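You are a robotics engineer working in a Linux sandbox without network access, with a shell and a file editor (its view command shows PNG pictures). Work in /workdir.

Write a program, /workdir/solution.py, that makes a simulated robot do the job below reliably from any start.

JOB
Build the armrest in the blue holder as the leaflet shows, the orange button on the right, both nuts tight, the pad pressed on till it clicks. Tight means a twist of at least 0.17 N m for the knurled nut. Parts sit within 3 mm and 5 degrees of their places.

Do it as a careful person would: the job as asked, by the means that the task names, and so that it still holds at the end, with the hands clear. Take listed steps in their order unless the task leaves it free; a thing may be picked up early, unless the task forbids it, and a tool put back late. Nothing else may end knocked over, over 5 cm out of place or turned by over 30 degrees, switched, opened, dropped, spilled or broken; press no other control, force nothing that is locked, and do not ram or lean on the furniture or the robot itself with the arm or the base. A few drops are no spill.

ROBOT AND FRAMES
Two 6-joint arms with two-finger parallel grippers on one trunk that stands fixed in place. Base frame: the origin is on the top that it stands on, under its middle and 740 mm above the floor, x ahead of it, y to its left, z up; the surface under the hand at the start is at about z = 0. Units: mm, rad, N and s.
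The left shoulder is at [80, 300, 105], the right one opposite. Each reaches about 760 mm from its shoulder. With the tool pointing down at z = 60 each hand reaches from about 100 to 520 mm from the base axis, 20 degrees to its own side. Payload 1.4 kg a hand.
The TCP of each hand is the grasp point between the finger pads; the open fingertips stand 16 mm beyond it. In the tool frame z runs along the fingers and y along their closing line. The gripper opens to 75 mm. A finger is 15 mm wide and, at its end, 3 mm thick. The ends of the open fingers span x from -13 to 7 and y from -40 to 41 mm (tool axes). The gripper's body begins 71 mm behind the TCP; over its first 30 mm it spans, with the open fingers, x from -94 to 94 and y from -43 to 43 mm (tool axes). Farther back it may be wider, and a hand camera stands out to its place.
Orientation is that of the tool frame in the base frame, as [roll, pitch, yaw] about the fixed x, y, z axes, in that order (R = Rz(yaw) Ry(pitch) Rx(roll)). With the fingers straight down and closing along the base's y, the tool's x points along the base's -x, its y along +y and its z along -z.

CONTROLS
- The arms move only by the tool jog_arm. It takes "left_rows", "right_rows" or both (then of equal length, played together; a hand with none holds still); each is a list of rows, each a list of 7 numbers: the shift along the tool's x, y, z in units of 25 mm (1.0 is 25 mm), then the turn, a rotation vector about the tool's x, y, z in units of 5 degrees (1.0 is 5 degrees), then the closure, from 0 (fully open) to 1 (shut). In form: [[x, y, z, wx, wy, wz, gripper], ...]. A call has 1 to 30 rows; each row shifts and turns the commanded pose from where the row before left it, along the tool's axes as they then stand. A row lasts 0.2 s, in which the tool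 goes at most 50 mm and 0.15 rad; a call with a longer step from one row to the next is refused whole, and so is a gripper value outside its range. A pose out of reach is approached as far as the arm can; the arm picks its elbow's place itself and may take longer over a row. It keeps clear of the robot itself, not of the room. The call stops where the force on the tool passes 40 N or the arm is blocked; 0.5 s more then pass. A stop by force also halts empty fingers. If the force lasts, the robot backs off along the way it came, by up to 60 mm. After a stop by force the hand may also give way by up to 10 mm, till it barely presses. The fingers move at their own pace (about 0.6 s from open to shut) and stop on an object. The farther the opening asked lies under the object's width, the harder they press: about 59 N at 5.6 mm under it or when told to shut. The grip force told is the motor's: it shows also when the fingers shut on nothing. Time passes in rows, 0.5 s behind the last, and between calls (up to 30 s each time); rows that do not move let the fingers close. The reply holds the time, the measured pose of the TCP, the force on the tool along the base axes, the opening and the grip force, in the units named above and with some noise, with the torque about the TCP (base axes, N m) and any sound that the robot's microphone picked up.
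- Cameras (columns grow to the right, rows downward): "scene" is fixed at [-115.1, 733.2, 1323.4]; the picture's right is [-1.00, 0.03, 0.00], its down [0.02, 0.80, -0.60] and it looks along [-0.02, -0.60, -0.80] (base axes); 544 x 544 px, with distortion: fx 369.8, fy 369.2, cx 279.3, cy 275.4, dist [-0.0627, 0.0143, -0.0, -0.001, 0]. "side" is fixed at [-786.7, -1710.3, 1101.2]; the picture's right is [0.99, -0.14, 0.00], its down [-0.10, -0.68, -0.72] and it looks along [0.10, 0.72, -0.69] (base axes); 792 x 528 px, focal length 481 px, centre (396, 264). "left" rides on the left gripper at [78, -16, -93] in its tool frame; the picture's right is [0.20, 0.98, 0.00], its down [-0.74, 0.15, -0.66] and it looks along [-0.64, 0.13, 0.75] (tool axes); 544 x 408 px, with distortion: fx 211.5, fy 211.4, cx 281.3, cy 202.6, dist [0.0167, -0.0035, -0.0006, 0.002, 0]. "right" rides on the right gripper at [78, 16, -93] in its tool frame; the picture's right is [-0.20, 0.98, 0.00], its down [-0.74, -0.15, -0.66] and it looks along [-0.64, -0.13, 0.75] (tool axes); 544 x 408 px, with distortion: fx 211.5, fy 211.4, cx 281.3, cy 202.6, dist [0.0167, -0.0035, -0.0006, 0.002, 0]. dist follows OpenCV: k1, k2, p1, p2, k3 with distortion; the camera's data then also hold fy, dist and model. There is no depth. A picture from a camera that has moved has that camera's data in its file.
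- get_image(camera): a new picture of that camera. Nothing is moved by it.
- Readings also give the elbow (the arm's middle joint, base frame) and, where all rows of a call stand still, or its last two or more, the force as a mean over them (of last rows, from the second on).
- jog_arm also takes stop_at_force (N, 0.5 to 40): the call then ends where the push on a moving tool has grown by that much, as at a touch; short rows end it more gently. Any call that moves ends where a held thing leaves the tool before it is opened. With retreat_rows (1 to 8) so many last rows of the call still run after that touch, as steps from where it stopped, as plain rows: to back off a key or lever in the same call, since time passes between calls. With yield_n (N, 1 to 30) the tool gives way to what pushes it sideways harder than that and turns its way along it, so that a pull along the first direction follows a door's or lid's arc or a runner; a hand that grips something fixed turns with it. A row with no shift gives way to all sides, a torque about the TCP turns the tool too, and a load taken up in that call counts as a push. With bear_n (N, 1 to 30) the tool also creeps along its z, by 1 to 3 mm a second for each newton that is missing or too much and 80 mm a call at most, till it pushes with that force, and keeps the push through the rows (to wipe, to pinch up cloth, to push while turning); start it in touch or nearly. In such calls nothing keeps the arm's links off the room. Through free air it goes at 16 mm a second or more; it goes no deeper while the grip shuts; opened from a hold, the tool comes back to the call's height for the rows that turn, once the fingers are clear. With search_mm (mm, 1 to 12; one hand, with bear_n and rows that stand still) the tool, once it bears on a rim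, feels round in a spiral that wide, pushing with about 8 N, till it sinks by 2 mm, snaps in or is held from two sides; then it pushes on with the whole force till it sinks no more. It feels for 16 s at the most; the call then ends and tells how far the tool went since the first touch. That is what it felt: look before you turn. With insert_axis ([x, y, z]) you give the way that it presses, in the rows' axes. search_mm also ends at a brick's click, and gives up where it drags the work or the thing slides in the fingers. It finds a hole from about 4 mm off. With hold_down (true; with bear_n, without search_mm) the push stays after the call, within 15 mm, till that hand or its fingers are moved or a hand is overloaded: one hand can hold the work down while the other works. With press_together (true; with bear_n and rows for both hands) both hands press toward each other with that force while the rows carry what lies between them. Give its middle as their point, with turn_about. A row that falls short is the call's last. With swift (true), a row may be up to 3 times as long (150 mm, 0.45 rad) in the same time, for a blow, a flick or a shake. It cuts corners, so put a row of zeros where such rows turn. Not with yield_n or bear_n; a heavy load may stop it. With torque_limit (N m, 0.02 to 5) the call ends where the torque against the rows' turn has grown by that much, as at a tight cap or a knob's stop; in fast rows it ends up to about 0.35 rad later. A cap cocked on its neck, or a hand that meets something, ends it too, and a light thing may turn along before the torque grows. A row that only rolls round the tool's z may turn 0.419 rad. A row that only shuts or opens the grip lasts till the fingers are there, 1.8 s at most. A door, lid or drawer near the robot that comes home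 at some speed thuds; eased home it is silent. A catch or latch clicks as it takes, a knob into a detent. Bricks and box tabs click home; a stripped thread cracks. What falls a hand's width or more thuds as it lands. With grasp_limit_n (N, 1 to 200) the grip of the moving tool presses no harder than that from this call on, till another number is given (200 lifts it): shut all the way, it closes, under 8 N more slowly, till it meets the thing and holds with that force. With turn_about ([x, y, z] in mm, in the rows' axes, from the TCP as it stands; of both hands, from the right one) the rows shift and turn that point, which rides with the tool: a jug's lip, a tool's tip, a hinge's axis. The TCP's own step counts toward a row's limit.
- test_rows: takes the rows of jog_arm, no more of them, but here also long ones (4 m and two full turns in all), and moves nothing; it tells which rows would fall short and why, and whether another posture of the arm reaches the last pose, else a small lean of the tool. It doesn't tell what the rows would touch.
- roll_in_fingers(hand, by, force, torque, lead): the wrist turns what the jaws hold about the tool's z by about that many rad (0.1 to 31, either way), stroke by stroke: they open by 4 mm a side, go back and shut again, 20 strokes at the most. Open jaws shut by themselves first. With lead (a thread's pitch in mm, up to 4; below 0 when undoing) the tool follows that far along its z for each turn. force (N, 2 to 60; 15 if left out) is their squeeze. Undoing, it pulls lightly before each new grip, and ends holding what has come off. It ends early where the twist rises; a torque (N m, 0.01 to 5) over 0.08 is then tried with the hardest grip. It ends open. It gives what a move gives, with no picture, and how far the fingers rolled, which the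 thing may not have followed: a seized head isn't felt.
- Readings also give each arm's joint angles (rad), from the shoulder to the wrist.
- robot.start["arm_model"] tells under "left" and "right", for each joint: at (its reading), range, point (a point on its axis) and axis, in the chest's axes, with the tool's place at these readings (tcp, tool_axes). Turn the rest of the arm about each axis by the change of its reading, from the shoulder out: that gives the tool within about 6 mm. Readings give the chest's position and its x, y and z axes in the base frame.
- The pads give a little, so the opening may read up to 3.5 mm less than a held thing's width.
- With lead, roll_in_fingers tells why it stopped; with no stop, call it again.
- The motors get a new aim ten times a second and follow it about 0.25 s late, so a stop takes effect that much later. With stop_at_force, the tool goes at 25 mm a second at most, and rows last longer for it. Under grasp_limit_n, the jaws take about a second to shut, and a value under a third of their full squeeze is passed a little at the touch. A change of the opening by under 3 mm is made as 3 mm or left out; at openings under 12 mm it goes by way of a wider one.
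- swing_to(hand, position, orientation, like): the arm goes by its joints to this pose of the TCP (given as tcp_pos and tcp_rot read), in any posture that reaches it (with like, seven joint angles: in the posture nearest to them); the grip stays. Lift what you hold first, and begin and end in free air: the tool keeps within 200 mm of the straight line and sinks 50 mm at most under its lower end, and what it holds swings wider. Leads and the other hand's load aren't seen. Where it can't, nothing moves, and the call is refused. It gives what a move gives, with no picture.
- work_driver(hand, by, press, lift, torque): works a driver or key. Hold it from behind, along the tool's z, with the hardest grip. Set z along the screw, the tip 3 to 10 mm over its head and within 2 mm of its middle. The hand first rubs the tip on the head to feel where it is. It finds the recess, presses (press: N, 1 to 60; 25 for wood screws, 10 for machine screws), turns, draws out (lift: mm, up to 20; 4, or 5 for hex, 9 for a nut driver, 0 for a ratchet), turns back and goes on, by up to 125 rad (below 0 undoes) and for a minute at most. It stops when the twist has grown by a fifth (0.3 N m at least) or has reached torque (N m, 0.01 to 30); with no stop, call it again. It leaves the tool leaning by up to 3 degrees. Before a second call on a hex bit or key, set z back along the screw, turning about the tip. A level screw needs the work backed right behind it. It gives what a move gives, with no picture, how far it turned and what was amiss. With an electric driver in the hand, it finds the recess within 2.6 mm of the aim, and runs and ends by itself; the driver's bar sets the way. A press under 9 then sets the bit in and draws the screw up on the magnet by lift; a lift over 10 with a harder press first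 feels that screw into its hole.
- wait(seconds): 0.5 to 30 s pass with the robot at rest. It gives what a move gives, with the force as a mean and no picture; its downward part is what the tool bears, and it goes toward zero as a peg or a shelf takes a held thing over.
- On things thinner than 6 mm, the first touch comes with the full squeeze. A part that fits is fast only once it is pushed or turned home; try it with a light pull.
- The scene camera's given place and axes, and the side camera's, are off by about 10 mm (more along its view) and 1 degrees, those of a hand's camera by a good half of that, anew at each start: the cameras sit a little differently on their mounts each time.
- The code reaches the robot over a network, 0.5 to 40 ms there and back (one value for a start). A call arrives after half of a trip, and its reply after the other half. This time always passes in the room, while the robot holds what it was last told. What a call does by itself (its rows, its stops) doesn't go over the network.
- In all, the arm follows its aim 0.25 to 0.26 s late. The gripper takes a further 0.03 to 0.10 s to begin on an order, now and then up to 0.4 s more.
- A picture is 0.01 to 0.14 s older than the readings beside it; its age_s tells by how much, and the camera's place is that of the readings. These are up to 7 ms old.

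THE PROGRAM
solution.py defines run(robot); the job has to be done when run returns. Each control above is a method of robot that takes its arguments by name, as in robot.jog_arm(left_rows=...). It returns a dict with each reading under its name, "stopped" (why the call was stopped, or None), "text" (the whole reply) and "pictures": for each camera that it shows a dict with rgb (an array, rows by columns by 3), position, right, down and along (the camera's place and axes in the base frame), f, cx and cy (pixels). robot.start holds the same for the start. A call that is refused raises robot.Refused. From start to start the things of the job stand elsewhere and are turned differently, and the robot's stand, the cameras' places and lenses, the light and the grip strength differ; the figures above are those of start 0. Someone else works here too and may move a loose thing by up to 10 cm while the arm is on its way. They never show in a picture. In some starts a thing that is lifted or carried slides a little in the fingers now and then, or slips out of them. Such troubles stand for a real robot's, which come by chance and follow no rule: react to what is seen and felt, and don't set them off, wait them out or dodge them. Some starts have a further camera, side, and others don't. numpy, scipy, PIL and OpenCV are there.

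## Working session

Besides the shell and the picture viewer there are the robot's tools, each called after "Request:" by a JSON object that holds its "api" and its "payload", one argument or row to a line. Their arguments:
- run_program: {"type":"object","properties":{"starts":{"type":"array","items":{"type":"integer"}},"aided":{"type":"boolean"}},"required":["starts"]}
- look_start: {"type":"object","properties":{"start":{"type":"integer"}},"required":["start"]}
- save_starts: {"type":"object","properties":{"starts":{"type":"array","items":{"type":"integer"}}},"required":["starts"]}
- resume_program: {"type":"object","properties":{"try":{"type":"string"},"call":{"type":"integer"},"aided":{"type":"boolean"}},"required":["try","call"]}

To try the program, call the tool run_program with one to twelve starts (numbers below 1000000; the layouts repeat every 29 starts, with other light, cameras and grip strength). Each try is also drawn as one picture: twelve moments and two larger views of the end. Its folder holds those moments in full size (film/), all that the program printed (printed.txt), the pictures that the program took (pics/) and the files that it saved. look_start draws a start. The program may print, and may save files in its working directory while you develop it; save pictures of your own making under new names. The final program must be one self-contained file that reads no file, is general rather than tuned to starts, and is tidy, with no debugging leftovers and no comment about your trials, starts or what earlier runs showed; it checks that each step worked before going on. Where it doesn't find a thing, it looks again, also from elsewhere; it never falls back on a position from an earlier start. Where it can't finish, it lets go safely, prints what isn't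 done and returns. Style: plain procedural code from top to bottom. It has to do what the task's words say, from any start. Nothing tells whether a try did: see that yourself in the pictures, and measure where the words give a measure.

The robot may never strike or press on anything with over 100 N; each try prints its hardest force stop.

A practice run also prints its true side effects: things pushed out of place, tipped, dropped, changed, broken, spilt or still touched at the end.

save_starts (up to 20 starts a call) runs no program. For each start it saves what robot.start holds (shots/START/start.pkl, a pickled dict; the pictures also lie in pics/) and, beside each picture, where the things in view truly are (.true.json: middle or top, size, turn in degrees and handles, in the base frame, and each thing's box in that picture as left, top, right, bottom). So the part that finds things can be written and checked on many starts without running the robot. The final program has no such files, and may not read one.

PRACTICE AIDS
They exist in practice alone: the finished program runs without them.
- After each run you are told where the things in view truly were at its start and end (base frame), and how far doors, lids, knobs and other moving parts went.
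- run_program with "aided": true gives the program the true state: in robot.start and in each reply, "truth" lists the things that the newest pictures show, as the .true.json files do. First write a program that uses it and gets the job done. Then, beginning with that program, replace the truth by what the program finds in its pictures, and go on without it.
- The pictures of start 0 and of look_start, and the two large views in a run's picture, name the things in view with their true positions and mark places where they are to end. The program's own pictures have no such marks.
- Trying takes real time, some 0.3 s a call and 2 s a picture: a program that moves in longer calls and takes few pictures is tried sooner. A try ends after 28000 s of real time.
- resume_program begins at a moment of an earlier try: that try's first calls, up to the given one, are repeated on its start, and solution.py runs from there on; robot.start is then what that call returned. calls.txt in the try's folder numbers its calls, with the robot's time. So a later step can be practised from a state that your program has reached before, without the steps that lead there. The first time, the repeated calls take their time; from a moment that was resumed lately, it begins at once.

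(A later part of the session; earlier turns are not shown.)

```bash
cd /workdir; cat src/h_steer.py src/h_z_look.py; cat dev/feas.py dev/diag.py dev/sv.py dev/ed.py
```

```text
# ---------------------------------------------------------------- fine moves

JOINT_SETS = np.array(list(itertools.product((0., 1.), repeat=6)))[1:]


def glide(hand, by, about_point=None, step=9., **options):
    """Shifts and turns the tool by a nudge about a point, on a straight line."""
    arm = state.arms[hand]
    pivot = frame(arm.pose[:3, 3] if about_point is None else about_point)
    count = int(max(norm(by[:3]) / step, norm(by[3:]) / .09)) + 1
    poses = [nudged(pivot, by * (i + 1) / count) @ inverse(pivot) @ arm.pose for i in range(count)]
    q = solve_joints(hand, np.array(poses))
    if joint_margin(hand, q).min() < .02:
        raise Trouble(f"the {hand} arm cannot reach that far")
    return drive(hand, motor_angles(hand, q, arm.way), **options)


def trim(hand, by, point, tolerance, **options):
    """Makes a small nudge with those joints alone that get nearest to it, since each one lands a little off."""
    arm = state.arms[hand]
    J, wanted = jacobian(hand, arm.q, point) / tolerance[:, None], by / tolerance
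    chosen = J * JOINT_SETS[:, None]
    across = chosen.transpose(0, 2, 1)
    moves = np.linalg.solve(across @ chosen + np.eye(6) * 150, (across @ wanted)[..., None])[..., 0]
    costs = ((wanted - moves @ J.T) ** 2).sum(1) + JOINT_SETS @ ((J * LANDING_SPREAD) ** 2).sum(0)
    move = moves[costs.argmin()]
    slack = (np.sign(move) - arm.way) * abs(np.sign(move)) * arm.errors[SLACK]
    return drive(hand, (arm.motors + move - slack)[None], **options)


def steer(hand, goal, tolerance, tries=4):
    """Brings the tool to a pose close by, to within the tolerance (mm, rad) as far as the readings tell."""
    arm = state.arms[hand]
    for _ in range(tries):
        error = gap(arm.pose, goal)
        if (abs(error) < tolerance).all():
            return
        if glide(hand, error) if norm(error[:3]) > 7 else trim(hand, error, arm.pose[:3, 3], tolerance):
            raise Trouble(f"the {hand} hand met something")


def set_fingers(hand, opening, **options):
    """Opens or shuts the fingers; returns the width between them."""
    arm = state.arms[hand]
    arm.closure = float(np.clip(1 - opening / FULL_OPENING, 0, 1))
    play(hand, still(hand, 1), **options)
    return arm.opening


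def park(hand):
    """Takes the arm out of the way."""
    if abs(state.arms[hand].q - PARKED).max() > .15:
        travel(hand, PARKED)


# ---------------------------------------------------------------- looking

def virtual_shot(hand, q):
    """The picture, without its pixels, that the hand's camera would take from there."""
    arm = state.arms[hand]
    stance = SimpleNamespace(hand=hand, motors=motor_angles(hand, q), way=np.zeros(6), opening=arm.opening, burden=arm.burden,
                             drift=np.zeros(6))
    return place_shot(SimpleNamespace(hand=hand, stances={hand: stance, OTHER[hand]: stance_of(OTHER[hand])},
                                      lens=arm.lens, dist=arm.dist, size=arm.size))


def viewpoints(hand, targets, distances, count=3000):
    """Random joint angles, clear of everything, from which the camera faces one of the targets; and its way to it."""
    arm, draw, target = state.arms[hand], state.rng.uniform, state.rng.choice(targets, count)
    R = pointing(np.arctan2(*(target - FOOT[hand]).T[1::-1]) + draw(-1.6, 1.6, count), draw(-10, 105, count) * DEG,
                 draw(-1.9, 1.9, count))
    sight = unit(np.c_[draw(-.4, .4, count), draw(-.65, -.3, count), np.ones(count)]) @ arm.mount[:3, :3].T
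    offset = arm.mount[:3, 3] + sight * draw(*distances, (count, 1))
    q = solve_joints(hand, frame(target - (R @ offset[..., None])[..., 0], R))
    able = np.flatnonzero(joint_margin(hand, q) > .05)[:count // 12]
    able = able[travel_room(hand, q[able]) > 20] if len(able) else able
    return q[able], (R[able] @ (offset - arm.mount[:3, 3])[able, :, None])[..., 0]


def look_over(hand, points, distances, count, subject=None):
    """Takes pictures from those viewpoints which together pin the points down best."""
    park(OTHER[hand])
    q = viewpoints(hand, points, distances, count * count * 1000 + 2000)[0][:150 + 50 * count]
    blockers = [thing for thing in state.things.values() if thing is not subject]
    gains = np.zeros((len(q), len(points), 3, 3), np.float32)
    for i, shot in enumerate(virtual_shot(hand, joints) for joints in q):
        rays = shot.pose[:3, 3] - points
        weights = unhidden(shot, points, blockers) * unit(rays)[:, 2].clip(0) * (distances[1] / norm(rays)) ** 2
        gains[i] = (np.eye(3) - unit(rays)[:, None] * unit(rays)[..., None]) * weights[:, None, None]
    known, chosen, shots = np.eye(3) * .3, [], []
    for _ in range(min(count, len(q))):
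        worth = np.log(np.linalg.det(known + gains)).sum(1)
        worth[chosen] = -np.inf
        chosen.append(worth.argmax())
        known = known + gains[chosen[-1]]
    while chosen:
        nearest = chosen.pop(abs(q[chosen] - state.arms[hand].q).max(1).argmin())
        try:
            travel(hand, q[nearest])
        except Trouble:
            continue
        shots.append(take(hand))
    return shots


# ---------------------------------------------------------------- surveying the table

def spots_in(region, step):
    return np.array([(x, y, 10.) for x in np.arange(region[0][0] + step, region[0][1] - step, step)
                     for y in np.arange(region[1][0] + step, region[1][1] - step / 2, step)])


def calibrate(shots, ties, reaches=(10, 8, 6, 4, 3, 2, 2)):
    """Fits the arms' errors and the places of the things found so far to all the pictures."""
    things = [thing for thing in state.things.values() if thing.name not in ("leaflet", "wall")]
    for thing in things:
        stand(thing)
    fit(shots, things, [np.multiply(thing.spread, (10, 10, .45, 1, 1, 2)) for thing in things], reaches, ties=ties)
    if "leaflet" in state.things:
        settle(shots, state.things["leaflet"])


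def take_stock(shots):
    """Calibrates the arms and finds whatever is still missing, the large things first."""
    ties = common_features(shots)
    if "holder" not in state.things:
        fit(shots, [], [], (30, 30, 20, 20, 14, 10, 7, 5, 3, 2, 2), ties=ties)
    if "leaflet" not in state.things:
        find_leaflet(shots, ties)
    for names, least in ((("holder", "pad"), .3), (("column", "cover", "board", "stand", "bracket"), .33), (KINDS, .4)):
        for name in names:
            if name in state.missing and name != "leaflet":
                find(shots, name, least=least, sure=least + .25)
        calibrate(shots, ties)
        if "holder" in state.things and "leaflet" in state.things:
            along = turn(2, heading(state.things["holder"].pose))
            state.things["wall"] = new_thing("wall", frame(state.things["leaflet"].pose[:3, 3] + along @ (110, 0, 0), along))


def around(points, margin):
    """The region of the table that reaches that far beyond the points."""
    return np.clip(np.c_[points.min(0) - margin, points.max(0) + margin][:2], *np.array(WHOLE_TABLE).T[..., None])


def look_round(region, distances, count):
    """Pictures of a region of the table, up to count from each hand that is near it."""
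    spots, shots = spots_in(region, 50), []
    for hand in HANDS:
        own = spots[spots[:, 1] * MIRROR[hand] < 200]
        if len(own) > len(spots) / 3:
            shots += look_over(hand, own, distances, count)
    return shots


def survey():
    """Looks over the table until the holder and the large things are found, and calibrates the arms."""
    shots = []
    for hand in HANDS:
        play(hand, rows_for(hand, [state.arms[hand].motors - (0, .4, 0, 0, 0, 0)]))
    for distances, count in (((250, 520), 13), ((200, 400), 8), ((200, 400), 6)):
        shots += look_round(WHOLE_TABLE, distances, count)
        take_stock(shots)
        if all(SHAPES[KINDS[name]].reach < 40 for name in state.missing):
            break
    if "holder" in state.missing or "leaflet" in state.missing:
        raise Trouble("the holder and the leaflet are not both to be seen")
    holder = state.things["holder"]
    for hand in HANDS:
        shots += look_over(hand, carry(holder.pose, holder.shape.outline), (120, 240), 4, holder)
    calibrate(shots, common_features(shots), (6, 4, 3, 2, 2))
    note(state.reading)
    for name in list(state.missing):
        if not find(shots, name) and name in ("board", "stand"):
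            del state.missing[name]


def seek(name):
    """Looks for a missing part, first round where it was last, then all over the table."""
    last = state.missing[name]
    rounds = [(WHOLE_TABLE, (200, 400), 10), (WHOLE_TABLE, (150, 330), 13)]
    for region, distances, count in rounds if last is None else [(around(last, 150), (170, 320), count) for count in (5, 8)] + rounds:
        if find(look_round(region, distances, count), name, region):
            return
    raise Trouble(f"the {name} is nowhere to be seen")


def find_hole(shots, column):
    """Turns the column's model end for end if the hole for the button shows better on the other side."""
    poses, shown = (column.pose, half_turned(column.shape, column.pose)), []
    for pose in poses:
        column.pose = pose
        shown.append(support(shots, column, holes_only=True)[0])
    print("  holes", np.array(shown))
    column.pose = poses[int(shown[1] > shown[0] + .15)]


def inspect(name):
    """Makes sure from close by where a loose part is and how it rests."""
    thing = state.things[name]
    shape, outline = thing.shape, carry(thing.pose, thing.shape.outline)
    hand = min(HANDS, key=lambda hand: abs(norm(outline.mean(0) - FOOT[hand]) - 250))
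    shots = look_over(hand, outline, (100 + shape.reach / 2, 170 + shape.reach), 3, thing)
    settle(shots, thing)
    if shape.spins == ROUND or thing.support < .62:
        forget(thing, outline)
        if not find(shots, name, around(outline, 20), least=.42, sure=1):
            raise Trouble(f"the {name} is not where it was")
    thing = state.things[name]
    print("  inspect", name, hand, len(shots), carry(thing.pose, shape.middle), round(np.arccos(thing.pose[2, 2]) / DEG), thing.spread is LOOSE, round(thing.support, 2))
    if name == "column":
        find_hole(shots, thing)
    return thing
from sv import *
import resource
def load_state(run):
    for f in ('found.pkl','ck_survey.pkl'):
        p=f'../runs/{run}/{f}'
        if os.path.exists(p):
            b=open(p,'rb').read()
            thaw(b if f[0]=='c' else pickle.loads(b)[0]); break
    state.missing={}; state.fitted=[]; state.stopovers={}
    for a in state.arms.values(): a.q=PARKED
if __name__=='__main__':
  for run in sys.argv[1:]:
    load_state(run); out=[]; T0=time.process_time()
    for name,step in STEPS.items():
        txt=name[:3]+':'
        if name not in state.things: out.append(txt+'-'); continue
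        for k in range(6):
            ob=in_the_way(name); n=ob or name; st=STEPS[n]
            try: m=plan_move(state.things[n],shifted(seat_of(n),UP*st.stop),st.entry+12-st.stop,bool(ob))
            except Trouble as e: txt+='NONE('+str(e)[:7]+')'; break
            txt+=(f'[{ob}]' if ob else '')+f"{m.hand[0]}{m.cost:.0f}"
            if m.goal is None: txt+=f"w{m.width:.0f}l{np.degrees(np.arccos(-m.hold[2,2])):.0f}"; break
            state.things[n].pose=m.goal; txt+='>'
        state.things[name].pose=seat_of(name); state.fitted.append(name)
        if 'nut' in name:
            try: p=plan_strokes(state.things[name]); txt+=f'/{p.hand[0]}{p.sweep/DEG:.0f}'
            except Trouble: txt+='/NONE'
        out.append(txt)
    print(int(run.split('start')[1])%29,state.things['holder'].pose[:2,3].round(),' '.join(out),f'{time.process_time()-T0:.0f}s',resource.getrusage(resource.RUSAGE_SELF).ru_maxrss//1024,flush=True)
from feas import *
def why(thing,pose,rise):
    path=((0,0),(21,0),(42,0),(0,rise/2),(0,rise)); out=[]
    for g in grips(thing.shape):
        tools=(spun(thing.shape,pose)[:,None]@g.holds).reshape(-1,4,4)
        if not len(tools): continue
        q=solve_joints(g.hand,along_path(tools,path)); m=joint_margin(g.hand,q).min(0); ok=m>-.0
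        if not ok.any(): out.append(f'{g.hand[0]}w{g.width:.0f}:m{m.max():.2f}'); continue
        c,r=arm_balls(g.hand,q[:,ok],opening_for(g.width))
        parts={t.name:ease(room_to([t],c,r,-np.inf),r).min(0) for t in standing(thing)}; parts['table']=ease(room_to([],c,r),r).min(0); parts['robot']=robot_room(g.hand,c,r,PARKED).min(0)/20
        P=np.array(list(parts.values())); sc=np.minimum(P.min(0)/.45,m[ok]/.06); i=sc.argmax(); t=tools[ok][i]
        out.append(f'{g.hand[0]}w{g.width:.0f}:n{(sc>1).sum()} m{m[ok][i]:.2f} {list(parts)[P[:,i].argmin()]}{P[:,i].min():.2f} l{np.arccos(-t[2,2])/DEG:.0f}')
    return ' | '.join(out)
for a in sys.argv[1:]:
    run,n=a.split(':'); load_state(run); name=[k for k in STEPS if k.startswith(n)][0]
    for k in STEPS:
        if k==name: break
        state.things[k].pose=seat_of(k); state.fitted.append(k)
    t=state.things[name]; st=STEPS[name]
    print(a,carry(t.pose,t.shape.middle).round(),f'y{heading(t.pose)/DEG:.0f} t{np.arccos(t.pose[2,2])/DEG:.0f}\n  take',why(t,t.pose,40),'\n  set ',why(t,shifted(seat_of(name),UP*st.stop),st.entry+12-st.stop))
import sys, glob, os
exec(open('sol.py').read()); exec(open('lib.py').read()); exec(open('spy.py').read())
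from mont import mont
def load(run, name='shots.pkl'):
    blob, shots = pickle.load(open(f'../runs/{run}/{name}', 'rb')); thaw(blob)
    state.missing = {n: state.missing.get(n) for n in KINDS if n not in state.things}
    shots = [SimpleNamespace(**s) for s in shots]
    for s in shots: s.tones = tones_of(s.rgb); s.maps = {}; place_shot(s)
    return shots
if __name__ == '__main__':
    shots = load(sys.argv[1])
    mont([s.rgb[:300, :, ::-1][::-1, ::-1] for s in shots[int(sys.argv[2])::2]][:12], 3, '../view/a.png', list(range(int(sys.argv[2]), 26, 2)))
def aligned(run):
    if os.path.exists(f'../runs/{run}/aligned.pkl'): return load(run, 'aligned.pkl')
    shots = load(run); ties = common_features(shots)
    fit(shots, [], [], reaches=(30, 30, 20, 20, 14, 10, 7, 5, 3, 2, 2), ties=ties)
    pickle.dump((freeze(), [{k: v for k, v in vars(s).items() if k not in ('tones', 'maps')} for s in shots]), open(f'../runs/{run}/aligned.pkl', 'wb'))
    return shots
import os; os.chdir('/workdir')
def sub(f,a,b,n=1):
    f='src/'+f if '/' not in f else f
    s=open(f).read(); assert s.count(a)>=1,(f,a); open(f,'w').write(s.replace(a,b) if n==0 else s.replace(a,b,n))
def swap(f,start,end,new):
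    f='src/'+f if '/' not in f else f
    s=open(f).read(); a=s.index(start); b=s.index(end,a+1) if end else len(s); open(f,'w').write(s[:a]+new+s[b:])
```

```bash
cd /workdir; cat src/i_handle.py src/j_nuts.py src/k_job.py
```

```text
# ---------------------------------------------------------------- watching

IN_HAND, ON_SEAT = (2.5, 1.5, 2.5, 2.5, 4, 2.5), (2, 2, 1, .8, .8, 1)
SLIP, LOOSE_ARM = (6, .3, 6, .5, 6, .5), (1.3, .35)


def take_post(hand, thing, base, joint, tool_poses):
    """Puts this hand where its camera sees the joint from the side, clear of the other hand at those poses."""
    worker = state.arms[OTHER[hand]]
    centres, radii = arm_balls(worker.hand, solve_joints(worker.hand, np.array(tool_poses)), FULL_OPENING)
    swept = np.column_stack([centres[:, 1::2].reshape(-1, 3), np.tile(radii[1::2], len(centres))])
    outline = carry(np.array(tool_poses) @ thing.pose, thing.shape.outline).reshape(-1, 3)
    swept = np.vstack([swept[np.isfinite(swept[:, 0])], np.c_[outline, np.full(len(outline), 12)]])
    own_sight = unit(joint - (worker.pose @ worker.mount)[:3, 3])
    for distances in ((130, 200), (190, 300), (280, 420)):
        q, sights = viewpoints(hand, joint[None], distances)
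        clear = room_between(*arm_balls(hand, q, state.arms[hand].opening), swept) > 20 if len(q) else []
        q, sights = q[clear], sights[clear]
        sideways = norm(np.cross(unit(sights), own_sight)) + 2 * abs(np.cross(unit(sights), own_sight)[:, 2])
        worth = sideways * norm(sights[:, :2]) / norm(sights) ** 2
        ranked = []
        for i in np.argsort(-worth)[:14]:
            shot = virtual_shot(hand, q[i])
            seen = [part.shape.length[visible_edges(shot, part)[0]].sum() / part.shape.length.sum() for part in (thing, base)]
            ranked.append((worth[i] * np.prod(seen), i))
        for merit, i in sorted(ranked, reverse=True)[:3]:
            try:
                if merit > 0:
                    return travel(hand, q[i])
            except Trouble:
                continue
    return None


# ---------------------------------------------------------------- picking up and setting down

GRIP_TOLERANCE = np.array([1.5, 1.5, 1.2, .03, .03, .03])


def back_off(hand, opening, by=BACK_OFF):
    """Opens the fingers and draws them back."""
    arm = state.arms[hand]
    set_fingers(hand, opening)
    while by > 5 and joint_margin(hand, solve_joints(hand, backed(arm.pose, by))) < .03:
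        by -= 8
    glide(hand, gap(arm.pose, backed(arm.pose, by)), step=14)


def unload(hand):
    """Counts the hand as empty; returns what it held."""
    arm = state.arms[hand]
    thing, arm.load, arm.burden = arm.load, None, np.zeros(4)
    thing.pose, thing.hand = arm.pose @ thing.pose, None
    return thing


def check_grip(hand):
    """Gives the held thing up for lost if the fingers have shut."""
    arm = state.arms[hand]
    if arm.opening < arm.grip * .4:
        thing = unload(hand)
        forget(thing, [thing.origin, thing.pose[:3, 3]])
        raise Trouble(f"the {thing.name} has slipped out of the fingers")


def pick_up(thing, move):
    """Grips the thing as planned and lifts it."""
    hand, arm = move.hand, state.arms[move.hand]
    park(OTHER[hand])
    hold, expected = move.hold, thing.pose
    arm.closure = 1 - opening_for(move.width) / FULL_OPENING
    travel(hand, solve_joints(hand, backed(thing.pose @ hold)))
    for stand_off in (12, 0):
        shot = take(hand)
        fit([shot], [thing], [thing.spread])
        shown, length = support([shot], thing)
        print("  pick", thing.name, np.array((shown, length)), gap(expected, thing.pose) / (1, 1, 1, DEG, DEG, DEG), state.robot.n)
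        if shown < .4 and length > 30:
            thing.pose = expected
            raise Trouble(f"the {thing.name} is not where it was")
        steer(hand, backed(thing.pose @ hold, stand_off), GRIP_TOLERANCE * (1 + stand_off / 6))
    arm.grip = set_fingers(hand, 0)
    print("  width", arm.grip, gap(arm.pose, thing.pose @ hold))
    if not max(move.width - 4.5, 2) < arm.grip < move.width + 2:
        back_off(hand, max(opening_for(move.width), min(arm.grip + 8, FULL_OPENING)))
        raise Trouble(f"the {thing.name} is not between the fingers")
    thing.origin, held = thing.pose[:3, 3], inverse(arm.pose) @ thing.pose
    thing.pose = shifted(inverse(hold), (held @ hold)[:3, 3] * (1, 0, 1))
    thing.hand, arm.load = hand, thing
    arm.burden = thing.shape.mass * np.r_[carry(thing.pose, thing.shape.centre), 1]
    arm.lag[-1], arm.lag_doubt[-1], arm.lag_doubt[:, -1], arm.lag_doubt[-1, -1] = 1, 0, 0, LAG_SPREAD[-1] ** 2
    glide(hand, np.r_[0, 0, 36, 0, 0, 0.])
    look_at_load(hand)


def look_at_load(hand, shot=None):
    """Measures with the hand's own camera how the held thing sits in the fingers."""
    check_grip(hand)
    thing, shots = state.arms[hand].load, [shot or take(hand)]
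    before = thing.pose
    if thing.shape.coiled:
        fit(shots, [thing], [IN_HAND])
    else:
        thing.support = recover(shots, thing, IN_HAND, SLIP)
    print("  in hand", np.array(support(shots, thing)), gap(before, thing.pose) / (1, 1, 1, DEG, DEG, DEG), state.robot.n)


def let_go(hand):
    """Opens the fingers round the held thing and draws them back."""
    arm = state.arms[hand]
    check_grip(hand)
    arm.burden = np.zeros(4)
    drive(hand, arm.motors[None])
    unload(hand)
    back_off(hand, opening_for(arm.grip + 1))


def costs_at(hand, goals, rise):
    """How awkward it is to lower the held thing by rise onto each of the goals and to let go of it there."""
    arm = state.arms[hand]
    return awkwardness(hand, goals @ inverse(arm.load.pose), ((0, 0), (BACK_OFF, 0), (0, rise)), arm.opening + 8, standing())


def aim_for(hand, goal, rise):
    """Of the like poses of the held thing at the goal, the one that suits the arm best."""
    thing = state.arms[hand].load
    goals = spun(thing.shape, goal)
    costs, tools = costs_at(hand, goals, rise), goals @ inverse(thing.pose)
    margins = joint_margin(hand, solve_joints(hand, along_path(tools, ((0, 0), (0, rise))))).min(0)
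    if margins.max() < .02:
        raise Trouble(f"the {thing.name} is held in a way that does not suit its place")
    return goals[costs.argmin() if np.isfinite(costs.min()) else margins.argmax()]


def set_on_table(hand, spot):
    """Lowers the held thing until the table bears it and lets go."""
    arm = state.arms[hand]
    thing, spot = arm.load, aim_for(hand, spot, 25)
    park(OTHER[hand])
    travel(hand, solve_joints(hand, shifted(spot, UP * 25) @ inverse(thing.pose)))
    look_at_load(hand)
    steer(hand, shifted(spot, UP * 5) @ inverse(thing.pose), GRIP_TOLERANCE * 1.5)
    glide(hand, gap(arm.pose, shifted(spot, UP * -3) @ inverse(thing.pose)), step=4, free=False)
    print("  on table", gap(arm.pose @ thing.pose, spot))
    let_go(hand)
    thing.pose, thing.spread = shifted(spot, (thing.pose - spot)[:3, 3] * (1, 1, 0)), ON_TABLE


def put_down(hand):
    """Lifts the held thing clear of whatever it is on and sets it on a free part of the table."""
    arm = state.arms[hand]
    look_at_load(hand)
    thing = arm.load
    rises = np.arange(0., 140, 5)
    tools = shifted(arm.pose, UP * rises[:, None])
    room = room_to(standing(), carry(tools @ thing.pose, thing.shape.outline), 0.).min(-1)
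    room[joint_margin(hand, solve_joints(hand, tools)) < .03] = -np.inf
    glide(hand, np.r_[UP * rises[room.clip(None, 8).argmax()], 0, 0, 0], free=False)
    spots = free_spots(thing, 150)
    costs = costs_at(hand, spun(thing.shape, spots), 25).min(-1) - 2 * spots[:, 2, 2]
    if not np.isfinite(costs.min()):
        raise Trouble(f"there is no place to put the {thing.name} down")
    set_on_table(hand, spots[costs.argmin()])


# ---------------------------------------------------------------- guiding a part onto its seat

def bring_over(hand, base, seat, step):
    """Takes the held thing to just above the base and posts the other hand to watch."""
    thing = state.arms[hand].load
    tools = shifted(base.pose @ seat, UP * np.c_[[step.entry + more for more in (32, 22, 12, 7)]]) @ inverse(thing.pose)
    tools = tools[joint_margin(hand, solve_joints(hand, tools)) > .02]
    travel(hand, solve_joints(hand, tools[0]))
    check_grip(hand)
    steer(hand, tools[:3][-1], GRIP_TOLERANCE * 3)
    low = shifted(base.pose @ seat, UP * step.stop) @ inverse(thing.pose)
    take_post(OTHER[hand], thing, base, (base.pose @ seat)[:3, 3] + UP * step.entry, [state.arms[hand].pose, low, backed(low)])


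def measure(hand, base, seat, reaches=(5, 3, 2, 2)):
    """Looks with both cameras; returns the nudge that would seat the held thing, and where that thing is."""
    check_grip(hand)
    thing, shots = state.arms[hand].load, [take(h) for h in HANDS]
    if support([shots[HANDS.index(hand)]], thing)[0] < max(thing.support - .12, .55):
        look_at_load(hand, shots[HANDS.index(hand)])
    fit(shots, [thing, base], [np.multiply(IN_HAND, .5), ON_SEAT], drift=LOOSE_ARM, reaches=reaches)
    now = pose_in(shots[0], thing)
    error = gap(now, base.pose @ seat)
    print("  guide", thing.name, (error / (1, 1, 1, DEG, DEG, DEG)).round(1), [[float(round(support([s], t)[0], 2)) for s in shots] for t in (thing, base)], state.robot.n)
    return error, now[:3, 3]


def enter(hand, base, seat, step):
    """Lines the held thing up above the point where it meets the base, and lowers it a little beyond that point."""
    shape = state.arms[hand].load.shape
    tolerance = np.array([step.play, step.play, 2.5, .02, .02, .1 if shape.spins == ROUND else step.play / shape.reach])
    for attempt in range(12):
        error, point = measure(hand, base, seat, (5, 3, 2, 2) if attempt else (8, 5, 3, 3, 2, 2))
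        ready = attempt and -error[2] < step.entry + 7 and (abs(error / tolerance)[[0, 1, 3, 4, 5]] < 1 + attempt / 8).all()
        error[2] += max(step.entry - 7, step.stop - 1) if ready else step.entry + 3.5
        if trim(hand, error, point, tolerance, free=not ready and error[2] < 2.5):
            break
        if ready:
            return
    raise Trouble(f"the {step.name} cannot be lined up")


def lower(hand, base, seat, step):
    """Lowers the held thing along its guide as long as it follows; returns whether it got down, and its height."""
    lowest, eased = np.inf, False
    for _ in range(10):
        error, point = measure(hand, base, seat)
        height, aside = -error[2], norm(error[:2])
        stalled, inside = height > lowest - .5, height < step.entry - 2.5
        if aside > (2 + step.play + (step.entry - height) / 30 if inside else 1.5 * step.play) or stalled and not inside:
            break
        if height < step.stop + 1.2 or stalled and height < step.stop + 4:
            return True, height
        askew = inside and norm(error[3:5]) > .025 and not eased
        down = 0 if askew else min(height - step.stop + 3, 8 + (step.entry - height) * .6 if inside else 4)
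        lowest, eased = min(lowest, height), askew
        if glide(hand, np.r_[error[:2], -down, error[3:]], point, step=5, free=False):
            raise Trouble(f"the {step.name} was stopped on its way down")
    return False, height


def guide_on(hand, step):
    """Guides the held thing onto its base, as far down as the step says, and lets go."""
    base = state.things[step.base]
    seat = inverse(base.pose) @ aim_for(hand, shifted(base.pose @ step.seat, UP * step.stop), step.entry + 7 - step.stop)
    seat = shifted(seat, -UP * step.stop)
    bring_over(hand, base, seat, step)
    for _ in range(4):
        enter(hand, base, seat, step)
        down, height = lower(hand, base, seat, step)
        if down:
            return let_go(hand)
        glide(hand, np.r_[UP * (step.entry + 4 - height), 0, 0, 0], free=False)
    raise Trouble(f"the {step.name} does not go onto the {step.base}")


# ---------------------------------------------------------------- tightening a nut

PITCH, THREAD_LENGTH, NUT_OPENING = 1., 6., 34.
FIRM_TWIST = .27


def plan_strokes(nut):
    """The hand and the hold, and the headings between which it can turn the nut farthest in one stroke."""
    headings, best = -np.arange(72) * 5 * DEG, SimpleNamespace(sweep=30 * DEG, hand=None)
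    lowest = carry(state.things["cover"].pose, (0, 0, 27))[2]
    for hand, lean in itertools.product(HANDS, (38, 45, 52, 60)):
        R = pointing(0, lean * DEG)
        hold = frame(9 * UP - R @ (-1, 0, 11.5), R)
        tools = frame(nut.pose[:3, 3] + UP * (lowest - nut.pose[2, 3]), turn(2, headings)) @ hold
        path = ((0, 0), (0, THREAD_LENGTH), (25, THREAD_LENGTH))
        able = np.isfinite(awkwardness(hand, tools, path, NUT_OPENING, standing(nut)))
        runs = np.argmin([np.roll(able, -i) for i in range(60)], 0)
        sweep = (runs.max() - 1) * 5 * DEG
        if sweep > best.sweep + 3 * DEG:
            best = SimpleNamespace(hand=hand, hold=hold, first=headings[runs.argmax()], sweep=sweep)
    if best.hand is None:
        raise Trouble("no hand can turn the nut")
    return best


def stroke(plan, centre, first, last, sink=0.):
    """Turns the hand about the nut between two shares of its sweep; returns the twist that the motors feel."""
    shares = np.linspace(first, last, int(abs(last - first) * plan.sweep / .12) + 2)[1:]
    places = centre - sink * UP * np.linspace(0, 1, len(shares) + 1)[1:, None]
    q = solve_joints(plan.hand, frame(places, turn(2, plan.first - shares * plan.sweep)) @ plan.hold)
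    if joint_margin(plan.hand, q).min() < 0 or drive(plan.hand, motor_angles(plan.hand, q), free=last < first):
        raise Trouble("the hand was stopped while turning the nut")
    return state.reading[plan.hand + "_ft_torque"][2]


def tighten(nut):
    """Runs the nut down its stud stroke by stroke until it resists firmly."""
    plan = plan_strokes(nut)
    hand, arm = plan.hand, state.arms[plan.hand]
    start = frame(R=turn(2, plan.first)) @ plan.hold
    park(OTHER[hand])
    arm.closure = 1 - NUT_OPENING / FULL_OPENING
    travel(hand, solve_joints(hand, backed(shifted(start, nut.pose[:3, 3]), 25)))
    fit([take(hand)], [nut], [(1.5, 1.5, .7, .5, .5, .1)])
    centre, turns, twists, near_end = nut.pose[:3, 3], 0., [], False
    for _ in range(int(10 * 2 * np.pi / plan.sweep)):
        steer(hand, shifted(start, centre), GRIP_TOLERANCE * 1.2)
        if not 18.5 < set_fingers(hand, 0) < 24:
            back_off(hand, NUT_OPENING, 25)
            raise Trouble("the nut is not between the fingers")
        sink = PITCH * plan.sweep / (2 * np.pi) * (turns < THREAD_LENGTH / PITCH)
        shares = np.linspace(0, 1, 8 if near_end else 2)
        firm = False
        for first, last in zip(shares, shares[1:]):
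            twists.append(stroke(plan, centre, first, last, sink + (turns < .7)))
            extra = twists[-1] - np.median(twists[:8])
            firm = near_end and extra > FIRM_TWIST
            if firm:
                break
        across = arm.pose[:3, 1] * (1, 1, 0)
        centre = centre - sink * UP + .5 * across * ((carry(arm.pose @ inverse(plan.hold), np.zeros(3)) - centre) @ across)
        turns += last * plan.sweep / (2 * np.pi)
        near_end = extra > .09 or turns > THREAD_LENGTH / PITCH + .3
        print("  stroke", round(turns, 2), twists[-1], arm.opening, centre, state.robot.n)
        set_fingers(hand, NUT_OPENING)
        if firm:
            break
        stroke(plan, centre, 1, 0)
    back_off(hand, NUT_OPENING, 25)
    nut.pose = frame(centre)
    if not firm:
        raise Trouble("the nut does not get tight")


# ---------------------------------------------------------------- pressing a part home

FINGERTIP, PRESS_OPENING = np.array([5., 0., 15.6]), 8.


def press(thing, point, forces):
    """Presses down on a point of the thing with the fingertips, ever harder until it clicks; returns whether it did."""
    leans, yaws = (angles.ravel() * DEG for angles in np.meshgrid((25, 32, 40, 50, 60), np.arange(0, 360, 10)))
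    R = pointing(yaws, leans)
    tools = frame(carry(thing.pose, point) - R @ FINGERTIP, R)
    costs = np.array([awkwardness(hand, tools, ((0, 4), (0, 16)), PRESS_OPENING, standing(thing)) + leans for hand in HANDS])
    if not np.isfinite(costs.min()):
        raise Trouble(f"no hand can press on the {thing.name}")
    side, best = np.unravel_index(costs.argmin(), costs.shape)
    hand, tool, clicks = HANDS[side], tools[best], state.clicks
    park(OTHER[hand])
    set_fingers(hand, PRESS_OPENING)
    travel(hand, solve_joints(hand, shifted(tool, UP * 15)))
    steer(hand, shifted(tool, UP * 3), GRIP_TOLERANCE)
    low, pushing = motor_angles(hand, solve_joints(hand, shifted(tool, UP * -2))), 0
    for force in (0, *forces):
        stopped = drive(hand, np.array([low] * 3), free=False, push=np.linspace(pushing, force, 4)[1:])
        pushing = 0 if stopped else force
        print("  press", force, state.reading[hand + "_ft_force"], gap(tool, state.arms[hand].pose)[:3], state.clicks - clicks)
        if stopped or state.clicks > clicks:
            break
    if pushing:
        drive(hand, np.array([low] * 4), free=False, push=np.linspace(pushing, 0, 5)[1:])
    glide(hand, gap(state.arms[hand].pose, shifted(tool, UP * 15)))
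    return state.clicks > clicks


# ---------------------------------------------------------------- the job

def step(name, base, place, turned, entry, play, stop):
    """A part's seat on its base. The two meet entry mm above the seat, with that much play; the hand lets go at stop."""
    return SimpleNamespace(name=name, base=base, seat=frame(place, turn(2, turned * DEG)), entry=entry, play=play, stop=stop)


STEPS = {step.name: step for step in (
    step("bracket", "holder", (0, 0, 11.7), 0, entry=31, play=1.3, stop=0),
    step("sleeve", "bracket", (0, 0, 48), -90, entry=117, play=1., stop=28),
    step("column", "bracket", (0, 0, 88), -90, entry=77, play=1., stop=41),
    step("button", "column", (BUTTON_X, 0, 79), 0, entry=22, play=1.5, stop=3),
    step("spring", "button", (0, 0, 30), 0, entry=7.2, play=1., stop=1),
    step("cover", "column", (0, 0, 99), 0, entry=36, play=.9, stop=0),
    step("first nut", "column", (STUD_X, 0, 130), 0, entry=5, play=.7, stop=0),
    step("second nut", "column", (-STUD_X, 0, 130), 0, entry=5, play=.7, stop=0),
    step("pad", "cover", (0, 0, 22.7), 0, entry=14.3, play=1., stop=1))}


def seat_of(name):
    """Where the part is to go."""
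    step = STEPS[name]
    return (seat_of(step.base) if step.base in STEPS and step.base not in state.fitted else state.things[step.base].pose) @ step.seat


def take_up(name, aside=False):
    """Picks a loose part up; returns the hand if the grip suits the seat, or else sets the part down elsewhere."""
    thing, step = inspect(name), STEPS[name]
    move = plan_move(thing, shifted(seat_of(name), UP * step.stop), step.entry + 12 - step.stop, aside)
    print("move", name, move.hand, round(move.cost, 1), move.width, None if move.goal is None else move.goal[:3, 3], move.hold[2, :3])
    pick_up(thing, move)
    if move.goal is None:
        return move.hand
    return set_on_table(move.hand, move.goal)


def in_the_way(name):
    """The name of a loose part that stands where this one has to pass, if there is one."""
    path = shifted(seat_of(name), UP * np.linspace(0, STEPS[name].entry + 12, 4)[:, None])
    swept = carry(path, SHAPES[KINDS[name]].outline)
    loose = [thing for thing in standing() if thing.name in STEPS and thing.name not in state.fitted + [name]]
    return next((thing.name for thing in loose if room_to([thing], swept, 0., -np.inf).min() < 12), None)


def is_seated(step, released):
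    """Looks whether a part that was let go of in that pose has come to rest on its seat."""
    base, seats = state.things[step.base], spun(SHAPES[KINDS[step.name]], seat_of(step.name))
    seat = seats[(seats[:, :3, 0] @ released[:3, 0]).argmax()]
    thing = new_thing(step.name, seat)
    remember(thing)
    shots = [take(hand) for hand in HANDS]
    for looked_round in (False, True):
        thing.pose = seat
        fit(shots, [thing, base], [(2, 2, 4, 1, 1, 1), ON_SEAT], drift=LOOSE_ARM)
        off, (shown, length) = gap(base.pose @ step.seat, thing.pose)[:3], support(shots, thing)
        print("  seated", step.name, off, np.array((shown, length)))
        if shown > .55 and length > 3 * thing.shape.reach and norm(off) < 3:
            return True
        if not looked_round:
            thing.pose = seat
            hand = min(HANDS, key=lambda hand: norm(seat[:3, 3] - FOOT[hand]))
            shots = look_over(hand, carry(seat, thing.shape.outline), (120, 240), 3, thing)
    forget(thing, [seat[:3, 3]])
    return False


def fit_part(step):
    """Puts a part on its seat; after a mishap it is put down or sought, and taken anew."""
    for _ in range(12):
        hand = None
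        for name in list(state.missing):
            seek(name)
        try:
            obstacle = in_the_way(step.name)
            hand = take_up(obstacle or step.name, aside=bool(obstacle))
            if hand:
                thing = state.arms[hand].load
                checkpoint(step.name + "_held")
                guide_on(hand, step)
        except Trouble as trouble:
            print(f"Trying again: {trouble}.")
            empty_hands()
        if hand and norm((thing.pose - seat_of(step.name))[:2, 3]) < 25 and is_seated(step, thing.pose):
            return state.fitted.append(step.name)
    raise Trouble(f"the {step.name} could not be fitted")


def empty_hands():
    """Puts down whatever a hand holds."""
    for hand in HANDS:
        for _ in range(3):
            try:
                if state.arms[hand].load:
                    put_down(hand)
            except Trouble as trouble:
                print(f"Trying again: {trouble}.")


def press_pad():
    for x in (0, 60, -60, 0):
        if press(state.things["pad"], (x, 0, 31), (12, 19, 25, 30, 35, 40)):
            return
    raise Trouble("the pad does not click")


def run(robot):
    connect(robot)
    to_do = list(STEPS)
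    try:
        survey()
        for step in STEPS.values():
            fit_part(step)
            if KINDS[step.name] == "nut":
                tighten(state.things[step.name])
            if step.name == "pad":
                press_pad()
            to_do.remove(step.name)
    except Trouble as trouble:
        print(f"Stopped because {trouble}. Not done: {', '.join(to_do)}.")
        empty_hands()
    for hand in HANDS:
        park(hand)
```

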